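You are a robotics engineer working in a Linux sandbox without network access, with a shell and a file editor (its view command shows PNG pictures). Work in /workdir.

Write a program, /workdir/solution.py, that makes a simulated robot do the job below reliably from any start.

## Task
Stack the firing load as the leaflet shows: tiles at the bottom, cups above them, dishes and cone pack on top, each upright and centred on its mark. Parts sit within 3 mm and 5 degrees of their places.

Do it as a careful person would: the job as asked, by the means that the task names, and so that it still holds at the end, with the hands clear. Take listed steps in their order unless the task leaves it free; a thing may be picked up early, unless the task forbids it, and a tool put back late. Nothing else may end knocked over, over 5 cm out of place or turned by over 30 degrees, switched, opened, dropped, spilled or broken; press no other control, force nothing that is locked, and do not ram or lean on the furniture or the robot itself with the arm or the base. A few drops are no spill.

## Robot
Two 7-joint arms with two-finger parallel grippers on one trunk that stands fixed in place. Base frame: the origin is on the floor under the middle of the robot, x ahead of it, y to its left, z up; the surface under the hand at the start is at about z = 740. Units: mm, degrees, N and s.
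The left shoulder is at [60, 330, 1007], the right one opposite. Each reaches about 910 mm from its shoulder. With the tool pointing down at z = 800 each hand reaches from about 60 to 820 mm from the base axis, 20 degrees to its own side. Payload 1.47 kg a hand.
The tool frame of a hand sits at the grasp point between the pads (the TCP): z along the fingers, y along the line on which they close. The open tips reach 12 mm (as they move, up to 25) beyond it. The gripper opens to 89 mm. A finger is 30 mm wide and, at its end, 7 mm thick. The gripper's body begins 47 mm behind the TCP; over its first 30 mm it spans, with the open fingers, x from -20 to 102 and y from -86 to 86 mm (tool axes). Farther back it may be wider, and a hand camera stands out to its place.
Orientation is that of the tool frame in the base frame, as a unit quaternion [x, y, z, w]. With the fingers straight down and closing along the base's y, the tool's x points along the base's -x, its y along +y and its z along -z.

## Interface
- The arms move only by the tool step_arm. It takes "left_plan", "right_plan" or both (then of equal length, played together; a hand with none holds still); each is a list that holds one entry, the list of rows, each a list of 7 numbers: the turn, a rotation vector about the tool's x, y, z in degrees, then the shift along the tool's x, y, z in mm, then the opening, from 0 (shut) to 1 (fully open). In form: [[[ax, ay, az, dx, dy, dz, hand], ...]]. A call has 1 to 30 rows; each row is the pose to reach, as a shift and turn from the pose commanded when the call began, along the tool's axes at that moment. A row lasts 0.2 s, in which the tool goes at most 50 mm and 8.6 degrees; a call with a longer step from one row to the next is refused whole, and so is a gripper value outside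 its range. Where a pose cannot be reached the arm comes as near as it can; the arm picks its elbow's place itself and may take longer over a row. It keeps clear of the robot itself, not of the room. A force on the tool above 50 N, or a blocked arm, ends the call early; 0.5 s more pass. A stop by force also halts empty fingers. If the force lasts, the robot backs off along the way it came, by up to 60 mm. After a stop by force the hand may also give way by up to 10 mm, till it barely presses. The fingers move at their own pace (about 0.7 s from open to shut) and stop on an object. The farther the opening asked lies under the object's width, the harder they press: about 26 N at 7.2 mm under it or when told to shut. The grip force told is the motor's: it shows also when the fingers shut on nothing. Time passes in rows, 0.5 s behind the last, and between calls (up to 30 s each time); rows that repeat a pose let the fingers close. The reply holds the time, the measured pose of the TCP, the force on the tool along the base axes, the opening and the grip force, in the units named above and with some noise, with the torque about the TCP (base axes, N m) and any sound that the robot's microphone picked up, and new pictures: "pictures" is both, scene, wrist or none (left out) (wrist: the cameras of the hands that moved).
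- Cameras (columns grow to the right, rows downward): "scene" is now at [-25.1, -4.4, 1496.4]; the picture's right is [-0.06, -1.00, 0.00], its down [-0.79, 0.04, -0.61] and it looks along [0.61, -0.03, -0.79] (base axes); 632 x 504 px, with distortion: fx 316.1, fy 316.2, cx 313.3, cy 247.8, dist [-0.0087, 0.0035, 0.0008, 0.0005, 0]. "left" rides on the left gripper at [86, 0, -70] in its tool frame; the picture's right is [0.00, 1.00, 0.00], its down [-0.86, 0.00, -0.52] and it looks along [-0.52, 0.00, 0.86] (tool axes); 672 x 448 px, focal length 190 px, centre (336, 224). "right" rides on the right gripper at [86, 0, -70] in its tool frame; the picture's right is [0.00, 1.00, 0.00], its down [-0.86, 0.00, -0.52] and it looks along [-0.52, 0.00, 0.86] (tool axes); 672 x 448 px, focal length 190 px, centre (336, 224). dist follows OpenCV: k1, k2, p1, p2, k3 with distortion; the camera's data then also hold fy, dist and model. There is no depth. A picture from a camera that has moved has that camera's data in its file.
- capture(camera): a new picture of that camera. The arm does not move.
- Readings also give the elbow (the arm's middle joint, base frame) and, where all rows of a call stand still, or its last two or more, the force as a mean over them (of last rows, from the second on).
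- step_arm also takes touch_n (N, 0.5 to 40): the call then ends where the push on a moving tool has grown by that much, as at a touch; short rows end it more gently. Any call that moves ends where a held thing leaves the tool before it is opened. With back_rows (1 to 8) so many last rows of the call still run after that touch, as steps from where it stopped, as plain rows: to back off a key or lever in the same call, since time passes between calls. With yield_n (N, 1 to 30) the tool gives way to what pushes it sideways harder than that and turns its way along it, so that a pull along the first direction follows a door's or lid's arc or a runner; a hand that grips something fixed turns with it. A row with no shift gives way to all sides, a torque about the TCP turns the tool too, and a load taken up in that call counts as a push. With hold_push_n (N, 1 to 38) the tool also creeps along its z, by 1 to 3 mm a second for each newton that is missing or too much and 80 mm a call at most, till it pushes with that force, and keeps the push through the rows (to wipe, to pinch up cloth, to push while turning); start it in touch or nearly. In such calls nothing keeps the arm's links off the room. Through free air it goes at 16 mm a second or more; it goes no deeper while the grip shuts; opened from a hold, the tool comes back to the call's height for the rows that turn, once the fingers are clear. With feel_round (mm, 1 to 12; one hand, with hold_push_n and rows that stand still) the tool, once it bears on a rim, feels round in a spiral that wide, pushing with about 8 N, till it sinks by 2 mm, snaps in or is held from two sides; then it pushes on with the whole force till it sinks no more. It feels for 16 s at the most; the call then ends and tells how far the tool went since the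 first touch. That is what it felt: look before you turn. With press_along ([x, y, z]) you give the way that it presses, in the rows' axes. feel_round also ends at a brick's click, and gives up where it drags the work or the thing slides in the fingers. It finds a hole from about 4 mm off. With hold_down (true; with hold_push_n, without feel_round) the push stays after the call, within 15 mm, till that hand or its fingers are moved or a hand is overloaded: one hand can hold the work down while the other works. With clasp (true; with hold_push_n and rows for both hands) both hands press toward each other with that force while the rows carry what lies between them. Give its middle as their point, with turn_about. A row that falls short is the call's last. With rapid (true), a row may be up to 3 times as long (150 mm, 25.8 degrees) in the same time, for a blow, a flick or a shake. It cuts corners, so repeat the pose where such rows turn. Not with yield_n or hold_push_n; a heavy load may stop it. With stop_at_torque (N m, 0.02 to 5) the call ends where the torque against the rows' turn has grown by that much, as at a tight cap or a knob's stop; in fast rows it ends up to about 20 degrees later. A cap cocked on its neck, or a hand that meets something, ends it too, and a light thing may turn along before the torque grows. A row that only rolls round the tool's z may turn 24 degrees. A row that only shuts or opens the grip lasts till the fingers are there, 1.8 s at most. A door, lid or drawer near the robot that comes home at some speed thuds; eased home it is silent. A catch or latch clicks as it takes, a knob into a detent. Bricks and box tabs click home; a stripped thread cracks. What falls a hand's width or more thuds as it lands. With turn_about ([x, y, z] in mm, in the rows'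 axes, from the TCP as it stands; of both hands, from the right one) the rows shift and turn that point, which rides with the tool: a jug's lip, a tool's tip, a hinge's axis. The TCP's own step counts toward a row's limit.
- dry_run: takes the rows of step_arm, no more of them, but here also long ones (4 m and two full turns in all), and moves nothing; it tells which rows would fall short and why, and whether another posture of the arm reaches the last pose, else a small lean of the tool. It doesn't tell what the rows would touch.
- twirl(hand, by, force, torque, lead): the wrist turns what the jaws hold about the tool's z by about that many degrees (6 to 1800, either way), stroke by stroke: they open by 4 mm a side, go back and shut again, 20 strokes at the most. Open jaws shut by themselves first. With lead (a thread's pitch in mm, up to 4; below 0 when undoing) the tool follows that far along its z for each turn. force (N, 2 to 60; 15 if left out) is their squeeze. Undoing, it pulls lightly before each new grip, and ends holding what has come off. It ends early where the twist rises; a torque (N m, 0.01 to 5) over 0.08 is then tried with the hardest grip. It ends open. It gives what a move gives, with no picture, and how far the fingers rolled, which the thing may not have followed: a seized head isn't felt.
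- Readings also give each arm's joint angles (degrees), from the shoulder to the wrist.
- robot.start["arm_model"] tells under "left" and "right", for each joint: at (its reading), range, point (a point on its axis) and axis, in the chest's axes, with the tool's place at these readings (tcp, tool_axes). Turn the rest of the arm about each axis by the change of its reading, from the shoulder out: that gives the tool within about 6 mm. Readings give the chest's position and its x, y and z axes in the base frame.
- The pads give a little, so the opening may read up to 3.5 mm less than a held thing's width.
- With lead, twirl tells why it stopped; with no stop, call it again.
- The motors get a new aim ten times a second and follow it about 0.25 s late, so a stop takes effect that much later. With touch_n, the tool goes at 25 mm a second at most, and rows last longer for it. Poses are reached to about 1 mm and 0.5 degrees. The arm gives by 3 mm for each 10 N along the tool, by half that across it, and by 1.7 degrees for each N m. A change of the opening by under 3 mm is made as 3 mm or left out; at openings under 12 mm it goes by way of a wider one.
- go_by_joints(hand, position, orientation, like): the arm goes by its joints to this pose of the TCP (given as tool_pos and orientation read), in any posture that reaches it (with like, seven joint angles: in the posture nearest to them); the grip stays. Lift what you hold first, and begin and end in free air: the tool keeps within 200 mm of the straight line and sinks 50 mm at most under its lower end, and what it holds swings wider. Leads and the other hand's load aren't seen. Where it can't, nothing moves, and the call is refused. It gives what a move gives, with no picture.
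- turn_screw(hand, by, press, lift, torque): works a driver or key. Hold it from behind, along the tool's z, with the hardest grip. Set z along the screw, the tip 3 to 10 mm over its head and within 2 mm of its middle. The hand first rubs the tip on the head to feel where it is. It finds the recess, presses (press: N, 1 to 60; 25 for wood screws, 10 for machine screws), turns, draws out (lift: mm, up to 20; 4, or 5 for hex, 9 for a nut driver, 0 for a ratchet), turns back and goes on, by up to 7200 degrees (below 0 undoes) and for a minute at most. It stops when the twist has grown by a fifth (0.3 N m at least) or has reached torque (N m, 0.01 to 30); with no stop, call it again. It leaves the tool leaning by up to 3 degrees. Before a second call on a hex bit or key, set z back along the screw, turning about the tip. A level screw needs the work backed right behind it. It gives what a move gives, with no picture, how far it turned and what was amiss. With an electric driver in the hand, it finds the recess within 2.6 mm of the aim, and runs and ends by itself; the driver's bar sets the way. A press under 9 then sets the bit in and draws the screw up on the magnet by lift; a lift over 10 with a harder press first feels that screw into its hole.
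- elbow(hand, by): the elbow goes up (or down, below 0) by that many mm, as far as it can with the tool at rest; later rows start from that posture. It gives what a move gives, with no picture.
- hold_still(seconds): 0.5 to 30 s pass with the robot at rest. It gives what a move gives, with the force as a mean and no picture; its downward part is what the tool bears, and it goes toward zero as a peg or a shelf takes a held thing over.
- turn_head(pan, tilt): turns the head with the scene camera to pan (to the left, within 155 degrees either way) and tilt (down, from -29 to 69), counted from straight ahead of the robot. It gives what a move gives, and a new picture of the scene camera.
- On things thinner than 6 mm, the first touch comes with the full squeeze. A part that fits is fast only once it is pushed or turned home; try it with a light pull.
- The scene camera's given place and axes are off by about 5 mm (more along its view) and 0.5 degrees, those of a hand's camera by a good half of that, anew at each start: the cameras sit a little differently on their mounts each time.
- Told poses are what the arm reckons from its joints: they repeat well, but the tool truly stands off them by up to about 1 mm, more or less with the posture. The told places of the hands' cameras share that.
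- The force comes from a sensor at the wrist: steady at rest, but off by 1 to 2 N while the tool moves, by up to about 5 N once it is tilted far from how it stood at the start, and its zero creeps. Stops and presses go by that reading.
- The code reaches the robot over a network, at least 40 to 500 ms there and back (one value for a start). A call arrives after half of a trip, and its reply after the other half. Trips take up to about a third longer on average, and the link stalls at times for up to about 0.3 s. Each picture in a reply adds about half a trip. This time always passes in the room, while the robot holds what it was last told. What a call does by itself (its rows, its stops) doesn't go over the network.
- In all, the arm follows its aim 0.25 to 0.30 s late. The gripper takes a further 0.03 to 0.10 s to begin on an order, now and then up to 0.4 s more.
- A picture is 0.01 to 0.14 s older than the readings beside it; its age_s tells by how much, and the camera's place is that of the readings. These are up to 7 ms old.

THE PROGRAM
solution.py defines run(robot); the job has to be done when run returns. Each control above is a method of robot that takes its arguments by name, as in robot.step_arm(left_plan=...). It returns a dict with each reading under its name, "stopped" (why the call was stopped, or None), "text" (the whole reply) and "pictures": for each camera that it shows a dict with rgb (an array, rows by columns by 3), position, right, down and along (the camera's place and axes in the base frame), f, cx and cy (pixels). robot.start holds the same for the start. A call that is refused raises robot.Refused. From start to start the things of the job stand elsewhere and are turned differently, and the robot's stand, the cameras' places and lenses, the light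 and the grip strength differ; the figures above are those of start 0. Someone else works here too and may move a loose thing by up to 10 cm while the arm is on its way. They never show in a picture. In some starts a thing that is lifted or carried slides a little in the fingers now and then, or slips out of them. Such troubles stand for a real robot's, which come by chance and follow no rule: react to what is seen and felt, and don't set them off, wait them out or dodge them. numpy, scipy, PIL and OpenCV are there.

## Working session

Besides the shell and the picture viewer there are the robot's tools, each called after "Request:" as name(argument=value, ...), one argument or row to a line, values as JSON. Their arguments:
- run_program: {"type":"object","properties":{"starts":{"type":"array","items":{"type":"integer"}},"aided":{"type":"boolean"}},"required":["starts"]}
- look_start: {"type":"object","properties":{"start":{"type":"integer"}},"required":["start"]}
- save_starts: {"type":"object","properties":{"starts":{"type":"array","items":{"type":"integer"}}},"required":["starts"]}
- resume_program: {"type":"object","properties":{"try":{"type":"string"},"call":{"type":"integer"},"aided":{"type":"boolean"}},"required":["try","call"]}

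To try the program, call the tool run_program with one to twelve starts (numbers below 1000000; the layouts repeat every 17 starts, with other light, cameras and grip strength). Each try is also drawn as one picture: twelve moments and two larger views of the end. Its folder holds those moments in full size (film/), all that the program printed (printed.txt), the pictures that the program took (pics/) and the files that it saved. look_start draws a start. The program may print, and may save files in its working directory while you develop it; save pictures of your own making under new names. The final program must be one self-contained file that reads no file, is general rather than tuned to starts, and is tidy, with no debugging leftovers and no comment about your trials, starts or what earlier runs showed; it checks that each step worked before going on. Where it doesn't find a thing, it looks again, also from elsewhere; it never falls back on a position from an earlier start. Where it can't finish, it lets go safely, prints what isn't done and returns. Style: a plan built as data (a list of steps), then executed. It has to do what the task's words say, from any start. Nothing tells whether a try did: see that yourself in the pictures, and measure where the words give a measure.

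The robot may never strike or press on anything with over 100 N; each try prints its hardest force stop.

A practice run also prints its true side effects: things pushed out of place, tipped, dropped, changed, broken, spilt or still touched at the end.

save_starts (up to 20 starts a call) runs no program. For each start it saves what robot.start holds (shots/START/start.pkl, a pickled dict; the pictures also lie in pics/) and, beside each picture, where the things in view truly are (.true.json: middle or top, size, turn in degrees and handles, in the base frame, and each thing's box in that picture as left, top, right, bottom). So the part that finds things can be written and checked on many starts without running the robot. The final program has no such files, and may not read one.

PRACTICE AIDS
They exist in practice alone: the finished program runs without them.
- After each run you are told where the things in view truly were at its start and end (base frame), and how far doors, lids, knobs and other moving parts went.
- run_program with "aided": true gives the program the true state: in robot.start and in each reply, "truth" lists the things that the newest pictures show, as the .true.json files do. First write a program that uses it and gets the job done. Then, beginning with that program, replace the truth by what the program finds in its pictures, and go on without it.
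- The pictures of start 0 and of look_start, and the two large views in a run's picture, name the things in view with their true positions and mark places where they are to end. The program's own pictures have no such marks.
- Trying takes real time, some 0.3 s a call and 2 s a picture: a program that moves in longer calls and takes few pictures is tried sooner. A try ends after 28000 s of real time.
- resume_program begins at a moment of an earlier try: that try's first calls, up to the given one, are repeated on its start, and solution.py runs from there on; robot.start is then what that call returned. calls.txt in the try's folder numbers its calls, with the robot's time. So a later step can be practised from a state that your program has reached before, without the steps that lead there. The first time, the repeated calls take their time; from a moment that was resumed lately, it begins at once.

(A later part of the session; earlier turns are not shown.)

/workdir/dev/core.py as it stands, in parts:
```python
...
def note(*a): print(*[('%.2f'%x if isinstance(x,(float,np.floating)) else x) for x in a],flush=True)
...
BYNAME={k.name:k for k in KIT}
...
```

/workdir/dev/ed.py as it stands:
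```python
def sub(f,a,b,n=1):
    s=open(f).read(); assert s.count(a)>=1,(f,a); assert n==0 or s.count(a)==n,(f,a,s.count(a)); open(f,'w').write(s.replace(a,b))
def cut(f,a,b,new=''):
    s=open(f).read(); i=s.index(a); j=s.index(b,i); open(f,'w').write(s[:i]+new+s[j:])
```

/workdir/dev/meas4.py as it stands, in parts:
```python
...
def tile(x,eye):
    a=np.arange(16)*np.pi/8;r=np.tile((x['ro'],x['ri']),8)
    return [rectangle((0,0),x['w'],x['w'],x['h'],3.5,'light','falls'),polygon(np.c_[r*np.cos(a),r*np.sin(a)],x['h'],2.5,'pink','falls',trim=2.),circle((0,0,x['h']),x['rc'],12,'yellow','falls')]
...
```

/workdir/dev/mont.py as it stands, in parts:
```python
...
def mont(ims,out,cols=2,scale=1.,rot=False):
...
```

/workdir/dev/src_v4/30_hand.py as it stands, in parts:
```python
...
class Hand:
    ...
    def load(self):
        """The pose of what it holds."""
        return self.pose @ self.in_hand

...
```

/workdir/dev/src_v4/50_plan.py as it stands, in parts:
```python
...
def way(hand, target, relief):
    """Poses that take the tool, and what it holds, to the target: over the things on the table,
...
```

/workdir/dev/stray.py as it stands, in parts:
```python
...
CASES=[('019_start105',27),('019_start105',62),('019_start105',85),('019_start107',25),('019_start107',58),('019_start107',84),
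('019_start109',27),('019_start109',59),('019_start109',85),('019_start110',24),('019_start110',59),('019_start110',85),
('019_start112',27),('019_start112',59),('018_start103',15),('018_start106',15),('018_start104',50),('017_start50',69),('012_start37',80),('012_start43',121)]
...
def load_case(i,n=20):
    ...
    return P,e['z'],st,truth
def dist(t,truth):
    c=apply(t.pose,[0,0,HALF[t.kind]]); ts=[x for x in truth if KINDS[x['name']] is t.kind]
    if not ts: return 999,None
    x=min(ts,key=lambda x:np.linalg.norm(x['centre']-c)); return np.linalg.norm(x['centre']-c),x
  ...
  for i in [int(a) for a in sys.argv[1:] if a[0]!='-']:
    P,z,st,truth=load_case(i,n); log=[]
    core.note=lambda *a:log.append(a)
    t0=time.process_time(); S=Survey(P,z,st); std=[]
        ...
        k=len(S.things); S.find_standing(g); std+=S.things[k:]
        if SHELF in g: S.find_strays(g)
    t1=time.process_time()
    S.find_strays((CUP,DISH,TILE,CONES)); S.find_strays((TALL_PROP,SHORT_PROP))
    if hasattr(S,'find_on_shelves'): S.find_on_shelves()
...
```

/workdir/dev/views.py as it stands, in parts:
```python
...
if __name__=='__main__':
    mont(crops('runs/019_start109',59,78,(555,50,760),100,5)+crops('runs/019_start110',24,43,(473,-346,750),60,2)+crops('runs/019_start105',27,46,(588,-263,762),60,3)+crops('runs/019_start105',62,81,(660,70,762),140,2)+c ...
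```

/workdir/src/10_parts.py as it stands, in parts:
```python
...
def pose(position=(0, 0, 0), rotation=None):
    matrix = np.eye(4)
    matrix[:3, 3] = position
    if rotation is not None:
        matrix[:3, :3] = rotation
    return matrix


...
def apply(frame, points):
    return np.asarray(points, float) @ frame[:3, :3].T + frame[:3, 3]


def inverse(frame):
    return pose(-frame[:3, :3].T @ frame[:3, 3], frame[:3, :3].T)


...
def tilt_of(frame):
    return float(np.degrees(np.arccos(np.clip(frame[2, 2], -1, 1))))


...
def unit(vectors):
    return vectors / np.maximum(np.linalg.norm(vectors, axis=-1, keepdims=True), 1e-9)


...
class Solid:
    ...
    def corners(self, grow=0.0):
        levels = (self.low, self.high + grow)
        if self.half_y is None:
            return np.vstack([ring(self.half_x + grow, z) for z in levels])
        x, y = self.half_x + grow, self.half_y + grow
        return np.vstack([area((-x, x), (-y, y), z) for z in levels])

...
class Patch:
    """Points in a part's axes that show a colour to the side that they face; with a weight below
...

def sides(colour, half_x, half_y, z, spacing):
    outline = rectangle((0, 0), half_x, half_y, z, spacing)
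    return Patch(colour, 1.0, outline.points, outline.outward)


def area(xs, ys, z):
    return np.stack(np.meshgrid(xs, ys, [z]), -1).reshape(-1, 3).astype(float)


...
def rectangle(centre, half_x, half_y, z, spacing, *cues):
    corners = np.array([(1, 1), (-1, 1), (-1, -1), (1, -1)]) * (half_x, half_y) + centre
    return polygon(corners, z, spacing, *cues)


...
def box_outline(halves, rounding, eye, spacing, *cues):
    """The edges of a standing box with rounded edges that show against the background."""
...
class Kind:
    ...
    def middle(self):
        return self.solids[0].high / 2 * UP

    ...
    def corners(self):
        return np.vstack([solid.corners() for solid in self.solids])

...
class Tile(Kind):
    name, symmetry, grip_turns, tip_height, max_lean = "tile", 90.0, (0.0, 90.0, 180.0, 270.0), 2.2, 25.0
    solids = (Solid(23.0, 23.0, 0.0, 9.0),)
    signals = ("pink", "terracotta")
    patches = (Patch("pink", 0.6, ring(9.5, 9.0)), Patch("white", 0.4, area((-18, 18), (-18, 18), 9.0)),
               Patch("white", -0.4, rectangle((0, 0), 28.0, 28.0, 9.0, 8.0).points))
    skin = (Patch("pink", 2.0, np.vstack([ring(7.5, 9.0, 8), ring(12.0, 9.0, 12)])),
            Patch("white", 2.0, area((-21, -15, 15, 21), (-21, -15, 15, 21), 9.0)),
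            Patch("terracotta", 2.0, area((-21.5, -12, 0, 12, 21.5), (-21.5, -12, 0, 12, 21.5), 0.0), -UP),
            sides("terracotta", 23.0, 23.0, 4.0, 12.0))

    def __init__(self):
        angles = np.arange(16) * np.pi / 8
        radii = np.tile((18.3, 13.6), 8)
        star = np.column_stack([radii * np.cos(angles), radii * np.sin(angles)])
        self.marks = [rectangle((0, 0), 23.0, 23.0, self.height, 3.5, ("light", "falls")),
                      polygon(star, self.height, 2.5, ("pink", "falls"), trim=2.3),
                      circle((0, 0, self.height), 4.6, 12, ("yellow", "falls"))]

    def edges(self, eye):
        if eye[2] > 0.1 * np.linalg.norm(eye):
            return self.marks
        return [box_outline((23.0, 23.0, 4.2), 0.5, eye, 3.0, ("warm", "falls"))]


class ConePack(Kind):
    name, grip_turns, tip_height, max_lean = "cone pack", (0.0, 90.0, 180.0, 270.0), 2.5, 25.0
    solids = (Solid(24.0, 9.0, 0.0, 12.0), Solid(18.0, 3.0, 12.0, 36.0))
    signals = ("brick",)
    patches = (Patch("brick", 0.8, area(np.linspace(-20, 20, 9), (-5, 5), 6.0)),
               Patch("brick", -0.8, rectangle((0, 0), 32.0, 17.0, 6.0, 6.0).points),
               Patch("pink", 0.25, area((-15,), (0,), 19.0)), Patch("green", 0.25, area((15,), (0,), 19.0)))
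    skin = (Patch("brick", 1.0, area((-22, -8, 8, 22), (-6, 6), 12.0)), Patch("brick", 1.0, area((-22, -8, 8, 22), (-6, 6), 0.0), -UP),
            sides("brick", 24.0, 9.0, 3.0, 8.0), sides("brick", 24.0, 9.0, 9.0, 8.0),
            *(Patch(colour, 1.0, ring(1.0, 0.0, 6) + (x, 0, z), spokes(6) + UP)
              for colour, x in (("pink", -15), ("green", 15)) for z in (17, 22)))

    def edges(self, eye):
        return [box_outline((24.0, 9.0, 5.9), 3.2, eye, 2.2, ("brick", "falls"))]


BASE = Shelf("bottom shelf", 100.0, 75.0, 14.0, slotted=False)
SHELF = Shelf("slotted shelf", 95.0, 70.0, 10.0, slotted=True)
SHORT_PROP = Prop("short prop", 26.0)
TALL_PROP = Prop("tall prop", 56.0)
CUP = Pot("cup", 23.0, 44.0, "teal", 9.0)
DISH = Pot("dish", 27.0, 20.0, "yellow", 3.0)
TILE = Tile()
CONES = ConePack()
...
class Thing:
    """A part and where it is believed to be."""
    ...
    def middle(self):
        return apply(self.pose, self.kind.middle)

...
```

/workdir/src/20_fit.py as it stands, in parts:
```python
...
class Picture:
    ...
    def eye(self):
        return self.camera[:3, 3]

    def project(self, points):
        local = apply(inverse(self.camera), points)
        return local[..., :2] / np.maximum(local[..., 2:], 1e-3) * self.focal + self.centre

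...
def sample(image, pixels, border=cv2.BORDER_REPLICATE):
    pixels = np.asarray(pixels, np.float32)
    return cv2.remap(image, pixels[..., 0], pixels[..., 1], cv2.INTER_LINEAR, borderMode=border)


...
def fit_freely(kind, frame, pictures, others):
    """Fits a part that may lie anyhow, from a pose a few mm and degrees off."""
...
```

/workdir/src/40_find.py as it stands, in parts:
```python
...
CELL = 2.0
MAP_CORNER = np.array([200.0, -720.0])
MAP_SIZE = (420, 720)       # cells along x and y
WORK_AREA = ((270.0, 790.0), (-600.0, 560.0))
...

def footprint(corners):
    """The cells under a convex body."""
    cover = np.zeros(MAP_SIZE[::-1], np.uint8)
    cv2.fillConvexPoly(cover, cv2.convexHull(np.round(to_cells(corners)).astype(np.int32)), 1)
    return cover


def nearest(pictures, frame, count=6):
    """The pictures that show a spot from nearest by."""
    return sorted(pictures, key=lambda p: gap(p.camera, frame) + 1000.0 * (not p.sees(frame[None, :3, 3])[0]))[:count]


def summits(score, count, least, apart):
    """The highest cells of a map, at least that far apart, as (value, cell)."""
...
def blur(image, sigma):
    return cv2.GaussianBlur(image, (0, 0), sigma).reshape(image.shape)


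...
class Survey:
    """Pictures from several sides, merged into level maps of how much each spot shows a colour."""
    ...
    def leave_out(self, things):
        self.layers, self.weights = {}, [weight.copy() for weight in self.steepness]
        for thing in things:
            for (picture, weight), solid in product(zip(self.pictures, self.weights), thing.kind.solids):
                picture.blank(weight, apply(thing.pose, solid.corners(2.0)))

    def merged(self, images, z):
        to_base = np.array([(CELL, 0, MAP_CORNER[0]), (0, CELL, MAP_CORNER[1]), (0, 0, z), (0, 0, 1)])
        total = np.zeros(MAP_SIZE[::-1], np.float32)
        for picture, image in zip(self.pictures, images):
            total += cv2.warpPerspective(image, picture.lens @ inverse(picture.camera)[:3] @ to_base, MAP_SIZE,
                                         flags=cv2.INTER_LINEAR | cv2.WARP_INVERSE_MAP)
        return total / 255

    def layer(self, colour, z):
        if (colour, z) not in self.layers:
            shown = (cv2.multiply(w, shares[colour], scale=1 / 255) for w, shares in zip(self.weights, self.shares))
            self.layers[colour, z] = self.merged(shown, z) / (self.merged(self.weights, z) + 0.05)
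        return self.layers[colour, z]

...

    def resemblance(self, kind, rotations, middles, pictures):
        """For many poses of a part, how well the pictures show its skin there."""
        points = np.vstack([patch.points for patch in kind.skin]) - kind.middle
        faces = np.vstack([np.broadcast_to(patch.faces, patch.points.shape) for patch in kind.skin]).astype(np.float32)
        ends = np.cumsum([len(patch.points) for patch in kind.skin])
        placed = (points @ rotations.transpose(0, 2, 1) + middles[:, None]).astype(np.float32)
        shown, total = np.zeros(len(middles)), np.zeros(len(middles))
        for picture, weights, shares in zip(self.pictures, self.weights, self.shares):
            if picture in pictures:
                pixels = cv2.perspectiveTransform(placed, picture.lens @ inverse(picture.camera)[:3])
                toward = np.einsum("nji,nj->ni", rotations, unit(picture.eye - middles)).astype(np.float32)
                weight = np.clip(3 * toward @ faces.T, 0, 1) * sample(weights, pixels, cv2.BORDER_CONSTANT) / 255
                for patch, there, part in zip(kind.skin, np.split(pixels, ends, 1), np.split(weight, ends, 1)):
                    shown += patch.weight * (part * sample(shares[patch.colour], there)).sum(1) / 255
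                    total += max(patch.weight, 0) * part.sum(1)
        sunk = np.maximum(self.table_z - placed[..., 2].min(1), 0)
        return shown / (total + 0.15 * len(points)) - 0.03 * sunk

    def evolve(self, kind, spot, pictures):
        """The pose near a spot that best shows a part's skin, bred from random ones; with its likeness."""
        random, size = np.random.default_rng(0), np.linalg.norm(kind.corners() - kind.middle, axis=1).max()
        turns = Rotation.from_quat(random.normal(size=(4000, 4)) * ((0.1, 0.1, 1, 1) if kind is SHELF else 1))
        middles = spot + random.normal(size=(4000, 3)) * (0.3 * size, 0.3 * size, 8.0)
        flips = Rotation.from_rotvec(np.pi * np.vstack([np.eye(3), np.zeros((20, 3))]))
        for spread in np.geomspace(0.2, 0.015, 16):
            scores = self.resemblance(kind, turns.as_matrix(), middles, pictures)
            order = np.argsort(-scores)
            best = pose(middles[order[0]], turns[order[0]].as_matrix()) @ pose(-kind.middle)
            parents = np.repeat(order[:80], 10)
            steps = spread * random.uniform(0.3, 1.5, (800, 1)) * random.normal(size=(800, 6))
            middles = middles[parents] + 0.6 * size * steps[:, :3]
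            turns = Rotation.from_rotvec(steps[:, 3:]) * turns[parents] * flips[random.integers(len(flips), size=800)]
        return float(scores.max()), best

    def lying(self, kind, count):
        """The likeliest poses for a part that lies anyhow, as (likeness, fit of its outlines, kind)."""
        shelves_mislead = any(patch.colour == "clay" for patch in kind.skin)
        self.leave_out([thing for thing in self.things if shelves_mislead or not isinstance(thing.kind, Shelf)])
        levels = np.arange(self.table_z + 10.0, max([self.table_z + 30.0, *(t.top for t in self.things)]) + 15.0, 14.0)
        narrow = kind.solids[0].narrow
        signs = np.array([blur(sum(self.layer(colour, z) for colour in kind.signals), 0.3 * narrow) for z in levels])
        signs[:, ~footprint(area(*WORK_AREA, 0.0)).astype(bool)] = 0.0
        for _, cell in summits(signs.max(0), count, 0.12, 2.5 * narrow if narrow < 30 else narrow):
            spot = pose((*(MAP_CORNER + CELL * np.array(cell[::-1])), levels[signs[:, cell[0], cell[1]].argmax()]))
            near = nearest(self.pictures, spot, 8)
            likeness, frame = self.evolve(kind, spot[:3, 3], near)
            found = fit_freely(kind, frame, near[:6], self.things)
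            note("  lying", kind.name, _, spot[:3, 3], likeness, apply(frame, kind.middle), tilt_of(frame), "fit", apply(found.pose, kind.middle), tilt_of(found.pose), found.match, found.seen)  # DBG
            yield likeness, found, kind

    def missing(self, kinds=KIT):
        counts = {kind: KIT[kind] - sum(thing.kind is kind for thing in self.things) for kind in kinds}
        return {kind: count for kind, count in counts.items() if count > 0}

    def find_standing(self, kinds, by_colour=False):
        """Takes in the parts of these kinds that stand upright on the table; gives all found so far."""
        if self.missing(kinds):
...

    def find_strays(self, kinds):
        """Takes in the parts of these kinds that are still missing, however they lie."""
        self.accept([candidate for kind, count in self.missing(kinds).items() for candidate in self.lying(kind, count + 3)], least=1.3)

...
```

```bash
cd /workdir; export OMP_NUM_THREADS=1
cat > /tmp/e4.py <<'EOF'
import sys; sys.path.insert(0,'dev')
from ed import *
P,F,H,D,L,J=['src/%s.py'%n for n in ('10_parts','20_fit','30_hand','40_find','50_plan','60_job')]
cut(D,"    def evolve(","    def missing(",'''    def evolve(self, kind, spot, pictures):
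        """The pose near a spot that best shows a part's skin, and how well.  Many random poses are
        each improved by random steps, and the worse ones are dropped on the way."""
        random, size = np.random.default_rng(0), np.linalg.norm(kind.corners() - kind.middle, axis=1).max()
        turns = Rotation.from_quat(random.normal(size=(60, 4)) * ((0.1, 0.1, 1, 1) if kind is SHELF else 1))
        middles = np.tile(spot, (60, 1))
        flips = Rotation.from_rotvec(np.pi * np.vstack([np.zeros((30, 3)), np.eye(3)]))
        for spread, count in zip(np.geomspace(0.3, 0.015, 20), np.geomspace(60, 3, 20).astype(int)):
            brood = 1000 // len(middles)
            parents = np.repeat(np.arange(len(middles)), brood)
            changed = np.arange(len(parents)) % brood > 0
            steps = (spread * changed * random.uniform(0.3, 1.5, len(parents)))[:, None] * random.normal(size=(len(parents), 6))
            middles = middles[parents] + min(0.6 * size, 40.0) * steps[:, :3]
            turns = Rotation.from_rotvec(steps[:, 3:]) * turns[parents] * flips[changed * random.integers(len(flips), size=len(parents))]
            scores = self.resemblance(kind, turns.as_matrix(), middles, pictures)
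            best = scores.reshape(-1, brood).argmax(1) + np.arange(0, len(parents), brood)
            best = best[np.argsort(-scores[best])[:count]]
            middles, turns = middles[best], turns[best]
        return float(scores.max()), pose(middles[0], turns[0].as_matrix()) @ pose(-kind.middle)

    def lying(self, kind, count, field):
        """The likeliest poses for a part that lies anyhow, as (likeness, fit of its outlines, kind)."""
        shelves_mislead = any(patch.colour == "clay" for patch in kind.skin)
        self.leave_out([thing for thing in self.things if shelves_mislead or not isinstance(thing.kind, Shelf)])
        for picture, weights in zip(self.pictures, self.weights):
            weights *= cv2.warpPerspective(np.uint8(field), to_picture(picture, self.table_z), weights.shape[::-1])
        levels = np.arange(self.table_z + 10.0, max([self.table_z + 30.0, *(t.top for t in self.things)]) + 15.0, 14.0)
        narrow = kind.solids[0].narrow
        signs = np.array([blur(sum(self.layer(colour, z, 1.0) for colour in kind.signals), 0.3 * narrow) for z in levels])
        for _, cell in summits(signs.max(0) * field, count, 0.1, 50.0):
            spot = pose((*(MAP_CORNER + CELL * np.array(cell[::-1])), levels[signs[:, cell[0], cell[1]].argmax()]))
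            near = nearest(self.pictures, spot, 8)
            likeness, frame = self.evolve(kind, spot[:3, 3], near)
            found = fit_freely(kind, frame, near[:6], self.things)
            note("  lying", kind.name, _, spot[:3, 3], likeness, apply(frame, kind.middle), tilt_of(frame), "fit", apply(found.pose, kind.middle), tilt_of(found.pose), found.match, found.seen)  # DBG
            yield likeness, found, kind

''')
cut(D,"        to_base = np.array(","        total = np.zeros(MAP","")
sub(D,'''cv2.warpPerspective(image, picture.lens @ inverse(picture.camera)[:3] @ to_base, MAP_SIZE,
                                         flags=cv2.INTER_LINEAR | cv2.WARP_INVERSE_MAP)''','''cv2.warpPerspective(image, to_picture(picture, z), MAP_SIZE, flags=cv2.INTER_LINEAR | cv2.WARP_INVERSE_MAP)''')
sub(D,"def footprint(",'''def to_picture(picture, z):
    """The homography from the cells, at a height, to the pixels."""
    to_base = np.array([(CELL, 0, MAP_CORNER[0]), (0, CELL, MAP_CORNER[1]), (0, 0, z), (0, 0, 1)])
    return picture.lens @ inverse(picture.camera)[:3] @ to_base


def footprint(''')
sub(D,"def layer(self, colour, z):","def layer(self, colour, z, doubt=0.05):")
sub(D,"(self.merged(self.weights, z) + 0.05)\n        return self.layers","(self.merged(self.weights, z) + doubt)\n        return self.layers")
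sub(D,"def find_strays(self, kinds):","def find_strays(self, kinds, field):")
sub(D,"self.lying(kind, count + 3)","self.lying(kind, count + 3, field)")
sub('dev/stray.py',"S.find_strays(g)","S.find_strays(g,fld)")
sub('dev/stray.py',"S.find_strays((CUP,DISH,TILE,CONES)); S.find_strays((TALL_PROP,SHORT_PROP))","S.find_strays((CUP,DISH,TILE,CONES),fld); S.find_strays((TALL_PROP,SHORT_PROP),fld)")
sub('dev/stray.py',"; log=[]\n","; log=[]; fld=field(i)\n")
sub('dev/stray.py',"def dist(","""def field(i):
    s=int(CASES[i][0].split('start')[1])%17
    top=pickle.load(open('/workdir/dev/table%02d.pkl'%s,'rb'))['top']
    return (cv2.morphologyEx(np.uint8(top),cv2.MORPH_CLOSE,np.ones((25,25)))&footprint(area(*WORK_AREA,0.)))>0
def dist(""")
EOF
python3 /tmp/e4.py
(python3 dev/stray.py 0 2 -v > dev/d0.txt 2>&1 & python3 dev/stray.py 14 16 -v > dev/d1.txt 2>&1; wait); cat dev/d0.txt dev/d1.txt | cut -c1-200
```

```text
== 0 ('019_start105', 27) 14+9s missing ['cup']
  lying cup 0.73 [604 -18 778] 0.80 [603 -15 781] 162.38 fit [605 -18 770] 152.92 0.46 4.91
  lying cup 0.20 [624  28 750] 0.76 [607 -16 771] 148.42 fit [604 -18 772] 154.82 0.46 5.14
  lying cup 0.17 [554 -12 820] 0.80 [601 -14 779] 154.13 fit [605 -18 770] 152.00 0.44 5.02
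  lying cup 0.16 [654 -14 750] 0.80 [603 -15 781] 162.38 fit [603 -15 783] 163.35 0.40 6.00
  lying dish 0.27 [ 582 -262  750] 0.89 [ 589 -264  762] 44.82 fit [ 589 -265  763] 44.82 0.83 5.03
  lying dish 0.11 [ 626 -286  750] 0.50 [ 590 -270  768] 107.90 fit [ 590 -266  771] 147.08 0.40 5.12
  lying tall prop 0.83 [516 -34 750] 0.87 [514 -31 752] 90.28 fit [515 -30 753] 90.35 0.81 5.78
  lying tall prop 0.18 [482   4 750] 0.74 [506 -22 757] 101.64 fit [514 -30 752] 91.16 0.72 5.88
  lying tall prop 0.16 [536 -80 806] 0.86 [514 -31 752] 90.97 fit [514 -30 752] 90.49 0.79 5.76
  lying tall prop 0.14 [528  24 806] 0.75 [507 -23 761] 111.17 fit [514 -30 753] 91.66 0.73 5.93
     dish          [ 589. -265.  763.] tilt 44.8 | d 2.0 tilt 44
     tall prop     [515. -30. 753.] tilt 90.3 | d 1.8 tilt 90
    UNFOUND unfired teal cup [603.0, -15.0, 776.0] 87
== 2 ('019_start105', 85) 18+18s missing ['short prop', 'tall prop']
  lying slotted shelf 0.25 [692 108 750] 0.86 [692  56 762] 14.35 fit [691  56 762] 13.11 0.83 5.74
  lying slotted shelf 0.19 [716  64 750] 0.86 [692  56 762] 14.24 fit [691  56 762] 13.25 0.80 5.82
  lying slotted shelf 0.18 [664  66 778] 0.86 [692  56 762] 14.31 fit [691  56 762] 13.25 0.80 5.82
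  lying slotted shelf 0.17 [642 112 778] 0.61 [674  49 767] 13.99 fit [680  55 766] 16.39 0.18 5.80
  lying cup 0.79 [ 498 -170  764] 0.93 [ 497 -169  763] 86.85 fit [ 498 -170  762] 88.88 0.79 5.21
  lying cup 0.70 [ 430 -102  764] 0.89 [424 -99 763] 87.05 fit [ 424 -100  762] 86.68 0.67 5.46
  lying cup 0.23 [ 454 -146  820] 0.84 [ 415 -103  773] 97.33 fit [ 425 -101  763] 88.54 0.75 5.21
  lying cup 0.21 [ 500 -120  820] 0.83 [ 497 -170  771] 174.34 fit [ 496 -173  772] 161.97 0.40 5.70
  lying cup 0.18 [424 -52 820] 0.79 [419 -90 782] 141.00 fit [420 -97 763] 108.62 0.59 4.61
  lying tile 0.41 [ 572 -212  764] 0.92 [ 573 -210  753] 19.98 fit [ 573 -210  753] 18.55 0.99 6.00
  lying tall prop 0.73 [618  74 750] 0.82 [643  94 755] 95.90 fit [648  96 757] 96.48 0.40 1.89
  lying tall prop 0.19 [598 -12 820] 0.39 [612  24 815] 102.80 fit [607  23 814] 97.73 0.34 5.95
  lying tall prop 0.18 [ 624 -168  778] 0.18 [ 577 -221  768] 122.40 fit [ 583 -216  761] 128.04 0.40 3.05
  lying tall prop 0.17 [568  64 820] 0.83 [621  80 783] 164.03 fit [623  85 786] 161.35 0.33 4.89
  lying tall prop 0.13 [ 622 -118  806] 0.19 [602 -81 836] 80.71 fit [607 -82 834] 83.16 0.35 5.78
  lying short prop 0.73 [618  74 750] 0.86 [622  75 756] 4.31 fit [619  73 748] 14.78 0.48 3.00
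  lying short prop 0.19 [598 -12 820] 0.42 [610 -14 829] 145.89 fit [609 -14 834] 147.01 0.35 5.64
  lying short prop 0.18 [ 624 -168  778] 0.01 [ 629 -176  791] 30.15 fit [ 629 -173  789] 21.23 0.33 5.16
  lying short prop 0.17 [568  64 820] 0.56 [595  59 804] 152.10 fit [601  65 812] 146.19 0.31 4.57
     slotted shelf [691.  56. 762.] tilt 13.1 | d 0.8 tilt 13
     tile          [ 573. -210.  753.] tilt 18.5 | d 0.8 tilt 19
     cup           [ 498. -170.  762.] tilt 88.9 | d 0.9 tilt 87
     cup           [ 425. -101.  763.] tilt 88.5 | d 1.7 tilt 87
    UNFOUND short kiln prop [626.0, -156.0, 775.0] 0
    UNFOUND tall kiln prop [634.0, 97.0, 752.0] 90
    UNFOUND tall kiln prop [5113.0, -13506.0, -59968.0] 26
== 14 ('018_start103', 15) 17+5s missing []
  lying tile 0.67 [ 380 -158  751] 0.78 [ 390 -154  758] 141.02 fit [ 378 -157  750] 169.07 0.64 5.34
  lying tile 0.20 [ 424 -182  807] 0.76 [ 390 -156  759] 138.51 fit [ 379 -156  750] 164.34 0.46 4.34
  lying tile 0.18 [ 404 -114  807] 0.64 [ 399 -137  766] 135.39 fit [ 387 -145  763] 138.76 0.29 4.71
     tile          [ 378. -157.  750.] tilt 169.1 
== 16 ('018_start104', 50) 23+0s missing []
  lying slotted shelf 0.16 [636 342 750] 0.67 [664 304 751] 3.62 fit [663 301 753] 3.66 0.96 4.91
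  lying slotted shelf 0.16 [700 278 750] 0.72 [663 299 754] 4.80 fit [663 301 753] 3.65 0.92 5.18
  lying slotted shelf 0.14 [652 294 764] 0.70 [663 299 754] 4.67 fit [663 301 753] 3.64 0.97 5.22
  lying slotted shelf 0.14 [690 328 750] 0.70 [663 298 754] 3.96 fit [663 301 753] 3.69 0.92 5.59
     slotted shelf [663. 301. 753.] tilt 3.6 | d 0.2 tilt 4
```

```bash
cd /workdir; export OMP_NUM_THREADS=1
cat > /tmp/e5.py <<'EOF'
import sys; sys.path.insert(0,'dev')
from ed import *
P,F,H,D,L,J=['src/%s.py'%n for n in ('10_parts','20_fit','30_hand','40_find','50_plan','60_job')]
cut(D,"    def resemblance(","    def evolve(",'''    def resemblance(self, kind, rotations, middles, pictures):
        """For many poses of a part, how well the pictures show its skin there, and not just beside it."""
        shown, total, spilt, beside = np.zeros((4, len(middles)))
        views = [(picture.lens @ inverse(picture.camera)[:3], weights, shares,
                  np.einsum("nji,nj->ni", rotations, unit(picture.eye - middles)).astype(np.float32))
                 for picture, weights, shares in zip(self.pictures, self.weights, self.shares) if picture in pictures]

        def look(patch, out):
            faces = np.broadcast_to(patch.faces, patch.points.shape).astype(np.float32)
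            points = ((patch.points + out * faces - kind.middle) @ rotations.transpose(0, 2, 1) + middles[:, None]).astype(np.float32)
            for projection, weights, shares, toward in views:
                pixels = cv2.perspectiveTransform(points, projection)
                yield toward @ faces.T, sample(weights, pixels, cv2.BORDER_CONSTANT) / 255, sample(shares[patch.colour], pixels) / 255

        for patch in kind.skin:
            for facing, weight, there in look(patch, 0.0):
                weight *= np.clip(3 * facing, 0, 1)
                shown += patch.weight * (weight * there).sum(1)
                total += max(patch.weight, 0) * weight.sum(1)
            for facing, weight, there in look(patch, 5.0) if patch.weight > 0 and patch.colour != "white" else ():
                weight *= np.clip(2 - 5 * np.abs(facing), 0, 1)
                spilt += (weight * there).sum(1)
                beside += weight.sum(1)
        lowest = ((kind.corners() - kind.middle) @ rotations[:, 2].T).min(0) + middles[:, 2]
        return shown / (total + 15.0) - 0.6 * spilt / (beside + 15.0) - 0.03 * np.maximum(self.table_z - 1.5 - lowest, 0)

''')
sub(P,'''def sides(colour, half_x, half_y, z, spacing):
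    outline = rectangle((0, 0), half_x, half_y, z, spacing)
    return Patch(colour, 1.0, outline.points, outline.outward)''','''def sides(colour, weight, half_x, half_y, z):
    outline = rectangle((0, 0), half_x, half_y, z, 8.0)
    return Patch(colour, weight, outline.points, outline.outward)''')
sub(P,'sides("terracotta", 23.0, 23.0, 4.0, 12.0)','sides("terracotta", 0.2, 23.0, 23.0, 4.0)')
sub(P,'sides("brick", 24.0, 9.0, 3.0, 8.0), sides("brick", 24.0, 9.0, 9.0, 8.0)','sides("brick", 1.0, 24.0, 9.0, 3.0), sides("brick", 1.0, 24.0, 9.0, 9.0)')
EOF
python3 /tmp/e5.py
(python3 dev/stray.py 0 7 -v > dev/d0.txt 2>&1 & python3 dev/stray.py 14 15 9 -v > dev/d1.txt 2>&1; wait); cat dev/d0.txt dev/d1.txt | cut -c1-200
```

```text
== 0 ('019_start105', 27) 13+16s missing []
  lying cup 0.73 [604 -18 778] 0.71 [604 -14 778] 89.31 fit [604 -16 776] 89.15 0.71 6.00
  lying cup 0.20 [624  28 750] 0.69 [604 -18 776] 120.14 fit [603 -10 776] 107.17 0.50 6.00
  lying cup 0.17 [554 -12 820] 0.65 [595 -15 787] 127.18 fit [600 -16 779] 125.76 0.32 5.81
  lying cup 0.16 [654 -14 750] 0.71 [606 -14 784] 89.65 fit [602 -16 784] 82.15 0.35 6.00
  lying dish 0.27 [ 582 -262  750] 0.79 [ 589 -264  765] 44.62 fit [ 588 -265  763] 44.85 0.82 5.04
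  lying dish 0.11 [ 626 -286  750] 0.26 [ 595 -278  773] 150.09 fit [ 590 -265  770] 150.51 0.44 5.15
  lying tall prop 0.83 [516 -34 750] 0.82 [514 -31 752] 88.16 fit [514 -30 753] 90.25 0.81 5.77
  lying tall prop 0.18 [482   4 750] 0.78 [513 -31 753] 86.12 fit [514 -30 753] 89.51 0.75 5.83
  lying tall prop 0.16 [536 -80 806] 0.82 [514 -31 752] 88.65 fit [514 -30 752] 90.26 0.78 5.75
  lying tall prop 0.14 [528  24 806] 0.79 [514 -31 752] 87.43 fit [515 -30 753] 90.28 0.81 5.78
     dish          [ 588. -265.  763.] tilt 44.8 | d 2.0 tilt 44
     cup           [604. -16. 776.] tilt 89.1 | d 0.9 tilt 87
     tall prop     [514. -30. 753.] tilt 90.3 | d 1.7 tilt 90
== 7 ('019_start109', 59) 16+24s missing ['short prop']
  lying cup 0.78 [ 580 -108  764] 0.80 [ 582 -111  762] 90.85 fit [ 582 -110  762] 88.71 0.65 5.93
  lying cup 0.21 [ 600 -154  750] 0.67 [ 581 -112  769] 121.58 fit [ 582 -110  761] 88.56 0.62 4.92
  lying cup 0.18 [542 -74 820] 0.66 [ 581 -107  777] 88.34 fit [ 583 -115  767] 89.24 0.37 5.84
  lying cup 0.16 [ 550 -150  820] 0.53 [ 571 -112  795] 163.25 fit [ 572 -113  796] 163.22 0.19 6.00
  lying tall prop 0.84 [484 138 750] 0.89 [485 140 752] 91.34 fit [485 140 751] 90.90 0.81 4.56
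  lying tall prop 0.83 [524   6 750] 0.82 [538   1 758] 73.03 fit [538   1 761] 67.48 0.48 5.93
  lying tall prop 0.21 [508 182 792] 0.88 [485 140 752] 91.02 fit [485 140 752] 91.32 0.85 4.43
  lying tall prop 0.19 [500  90 820] 0.87 [485 140 754] 91.19 fit [485 141 750] 90.08 0.70 4.46
  lying short prop 0.84 [484 138 750] 0.84 [490 153 752] 89.17 fit [491 154 752] 93.08 0.65 4.32
  lying short prop 0.83 [524   6 750] 0.90 [525   5 754] 73.19 fit [524   5 754] 73.81 0.72 5.89
  lying short prop 0.21 [508 182 792] 0.80 [492 165 753] 80.72 fit [492 163 755] 71.31 0.46 3.34
  lying short prop 0.19 [500  90 820] 0.27 [513  92 842] 43.52 fit [518  95 847] 45.46 0.27 5.79
  lying short prop 0.19 [556  66 820] 0.21 [545  45 804] 82.32 fit [545  47 814] 92.42 0.32 5.81
     cup           [ 582. -110.  762.] tilt 88.7 | d 1.1 tilt 87
     tall prop     [485. 140. 752.] tilt 91.3 | d 1.3 tilt 90
     short prop    [524.   5. 754.] tilt 73.8 | d 1.2 tilt 76
    UNFOUND short kiln prop [575.0, 87.0, 766.0] 91
== 14 ('018_start103', 15) 16+6s missing []
  lying tile 0.67 [ 380 -158  751] 0.76 [ 381 -157  747] 172.91 fit [ 378 -157  750] 170.23 0.74 5.27
  lying tile 0.20 [ 424 -182  807] 0.58 [ 399 -161  774] 90.59 fit [ 396 -161  770] 91.74 0.35 4.76
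  lying tile 0.18 [ 404 -114  807] 0.46 [ 405 -121  792] 75.52 fit [ 396 -129  788] 69.08 0.17 5.57
     tile          [ 378. -157.  750.] tilt 170.2 
== 15 ('018_start106', 15) 19+8s missing []
  lying tile 0.70 [498  84 750] 0.81 [501  83 748] 165.43 fit [498  85 744] 177.41 0.85 4.93
  lying tile 0.21 [ 568 -416  764] 0.39 [ 559 -420  765] 121.26 fit [ 560 -419  765] 110.62 0.31 5.81
  lying tile 0.19 [ 566 -468  750] 0.43 [ 558 -450  767] 120.56 fit [ 559 -458  767] 121.02 0.36 6.00
  lying tile 0.18 [ 624 -410  750] 0.32 [ 643 -410  772] 137.70 fit [ 647 -415  763] 139.38 0.50 5.64
     tile          [498.  85. 744.] tilt 177.4 
== 9 ('019_start110', 24) 18+22s missing []
  lying cup 0.78 [ 430 -134  764] 0.81 [ 430 -135  763] 85.92 fit [ 431 -134  762] 88.76 0.81 6.00
  lying cup 0.24 [ 458 -176  820] 0.49 [ 439 -151  797] 153.07 fit [ 439 -145  785] 146.38 0.22 6.00
  lying cup 0.20 [454 -90 806] 0.62 [ 432 -131  773] 171.98 fit [ 430 -134  770] 170.11 0.46 5.20
  lying cup 0.17 [ 402 -176  750] 0.67 [ 430 -139  769] 119.26 fit [ 431 -136  765] 128.38 0.46 5.07
  lying dish 0.66 [ 472 -346  750] 0.89 [ 471 -346  752] 171.90 fit [ 471 -346  752] 175.98 0.95 5.81
  lying dish 0.35 [ 552 -554  750] 0.46 [ 560 -535  772] 52.65 fit [ 568 -544  766] 52.02 0.49 5.38
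  lying dish 0.27 [ 602 -560  750] 0.41 [ 580 -555  769] 120.31 fit [ 593 -566  757] 137.53 0.25 5.73
  lying dish 0.24 [ 550 -504  806] 0.42 [ 552 -522  789] 54.69 fit [ 552 -528  786] 54.51 0.23 6.00
  lying tall prop 0.83 [468   8 750] 0.83 [468  14 753] 92.38 fit [468  14 752] 91.20 0.92 5.85
  lying tall prop 0.82 [480 106 750] 0.62 [495 102 755] 97.32 fit [496 105 753] 93.39 0.62 5.53
  lying tall prop 0.43 [700 276 764] 0.55 [714 278 782] 156.43 fit [711 279 786] 153.03 0.45 5.21
  lying tall prop 0.27 [740 308 750] 0.55 [733 288 771] 107.38 fit [729 286 778] 119.81 0.47 5.49
  lying short prop 0.83 [468   8 750] 0.79 [468   0 755] 109.82 fit [468  -1 752] 92.54 0.79 5.80
  lying short prop 0.82 [480 106 750] 0.84 [481 106 753] 95.97 fit [481 107 752] 91.62 0.79 5.84
  lying short prop 0.43 [700 276 764] 0.61 [708 281 754] 13.39 fit [705 280 759] 21.01 0.50 5.20
  lying short prop 0.27 [740 308 750] 0.60 [718 285 766] 106.14 fit [716 283 765] 99.16 0.41 5.33
     dish          [ 471. -346.  752.] tilt 176.0 | d 2.3 tilt 180
     cup           [ 431. -134.  762.] tilt 88.8 | d 0.7 tilt 87
     tall prop     [468.  14. 752.] tilt 91.2 | d 0.3 tilt 90
     short prop    [481. 107. 752.] tilt 91.6 | d 0.6 tilt 91
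```

```bash
cd /workdir; export OMP_NUM_THREADS=1
cat > /tmp/e6.py <<'EOF'
import sys; sys.path.insert(0,'dev')
from ed import *
P,F,H,D,L,J=['src/%s.py'%n for n in ('10_parts','20_fit','30_hand','40_find','50_plan','60_job')]
sub(P,'''        if eye[2] > 0.1 * np.linalg.norm(eye):
            return self.marks
        return [box_outline((23.0, 23.0, 4.2), 0.5, eye, 3.0, ("warm", "falls"))]
''','''        return self.marks if eye[2] > self.middle[2] else [self.back]
''')
sub(P,'''("yellow", "falls"))]

    def edges(self, eye):
        return self.marks if''','''("yellow", "falls"))]
        self.back = rectangle((0, 0), 22.8, 22.8, 0.3, 3.0, ("warm", "falls"))

    def edges(self, eye):
        return self.marks if''')
EOF
python3 /tmp/e6.py
cat > dev/shade.py <<'EOF'
import sys; sys.path.insert(0,'/workdir/dev')
from stray import *
core.note=lambda *a:None
ims=[]
for i in (1,4,7,6):
    P,z,st,truth=load_case(i,20)
    base=[t for t in st if t.kind is BASE][0]
    S=Survey(P,z,[Thing(BYNAME[n],Pp) for n,Pp,s in P[0].entry['things'] if n=='bottom shelf'])
    near=nearest(P,base.pose,10)
    g=area(np.arange(-105,106,1.),np.arange(80,-81,-1.),14.).reshape(161,211,3)
    Ls=[];Ws=[]
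    for p in near:
        px=p.project(apply(base.pose,g)); L=np.log(sample(blur(p.rgb.astype(np.float32)@np.float32([.3,.5,.2]),.7),px)+8)
        W=sample(S.steepness[P.index(p)],px,cv2.BORDER_CONSTANT)/255.
        L=np.float32(L); hat=cv2.morphologyEx(cv2.medianBlur(L,5),cv2.MORPH_CLOSE,np.ones((1,1)))
        wide=blur(np.float32(L*(W>0)),20)/(blur(np.float32(W>0),20)+1e-3)
        Ls.append(blur(L,1.)); Ws.append(W*cv2.erode(np.uint8(W>0),np.ones((7,7))))
    Ls,Ws=np.array(Ls),np.array(Ws)
    G=np.array([np.stack([cv2.Sobel(l,-1,1,0)/8,cv2.Sobel(l,-1,0,1)/8],-1) for l in Ls])
    mag=np.linalg.norm(G,axis=-1); m=(Ws*np.minimum(mag/.012,1)).sum(0)/(Ws.sum(0)+.05)
    mean=(Ws[...,None]*G).sum(0)/(Ws.sum(0)+.05)[...,None]
    dev=np.linalg.norm(G-mean,axis=-1)/(np.linalg.norm(mean,axis=-1)*1.5+.012); d=(Ws*np.minimum(dev,1)).sum(0)/(Ws.sum(0)+.05)
    Lm=(Ws*(Ls-np.array([np.median(l[w>0]) if (w>0).any() else 0 for l,w in zip(Ls,Ws)])[:,None,None])).sum(0)/(Ws.sum(0)+.01)
    for im in (Lm*2+.6,m,d,blur(np.float32(d),7)*1.5): ims.append(cv2.resize(cv2.cvtColor(np.uint8(np.clip(im,0,1)*255),cv2.COLOR_GRAY2BGR),None,fx=1.5,fy=1.5))
mont(ims,'dev/a.png',4,1)
EOF
python3 dev/shade.py; python3 dev/stray.py 14 15
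```

```text
== 14 ('018_start103', 15) 17+5s missing []
     tile          [ 379. -157.  746.] tilt 178.6 
== 15 ('018_start106', 15) 13+7s missing []
     tile          [498.  85. 743.] tilt 176.9 
```

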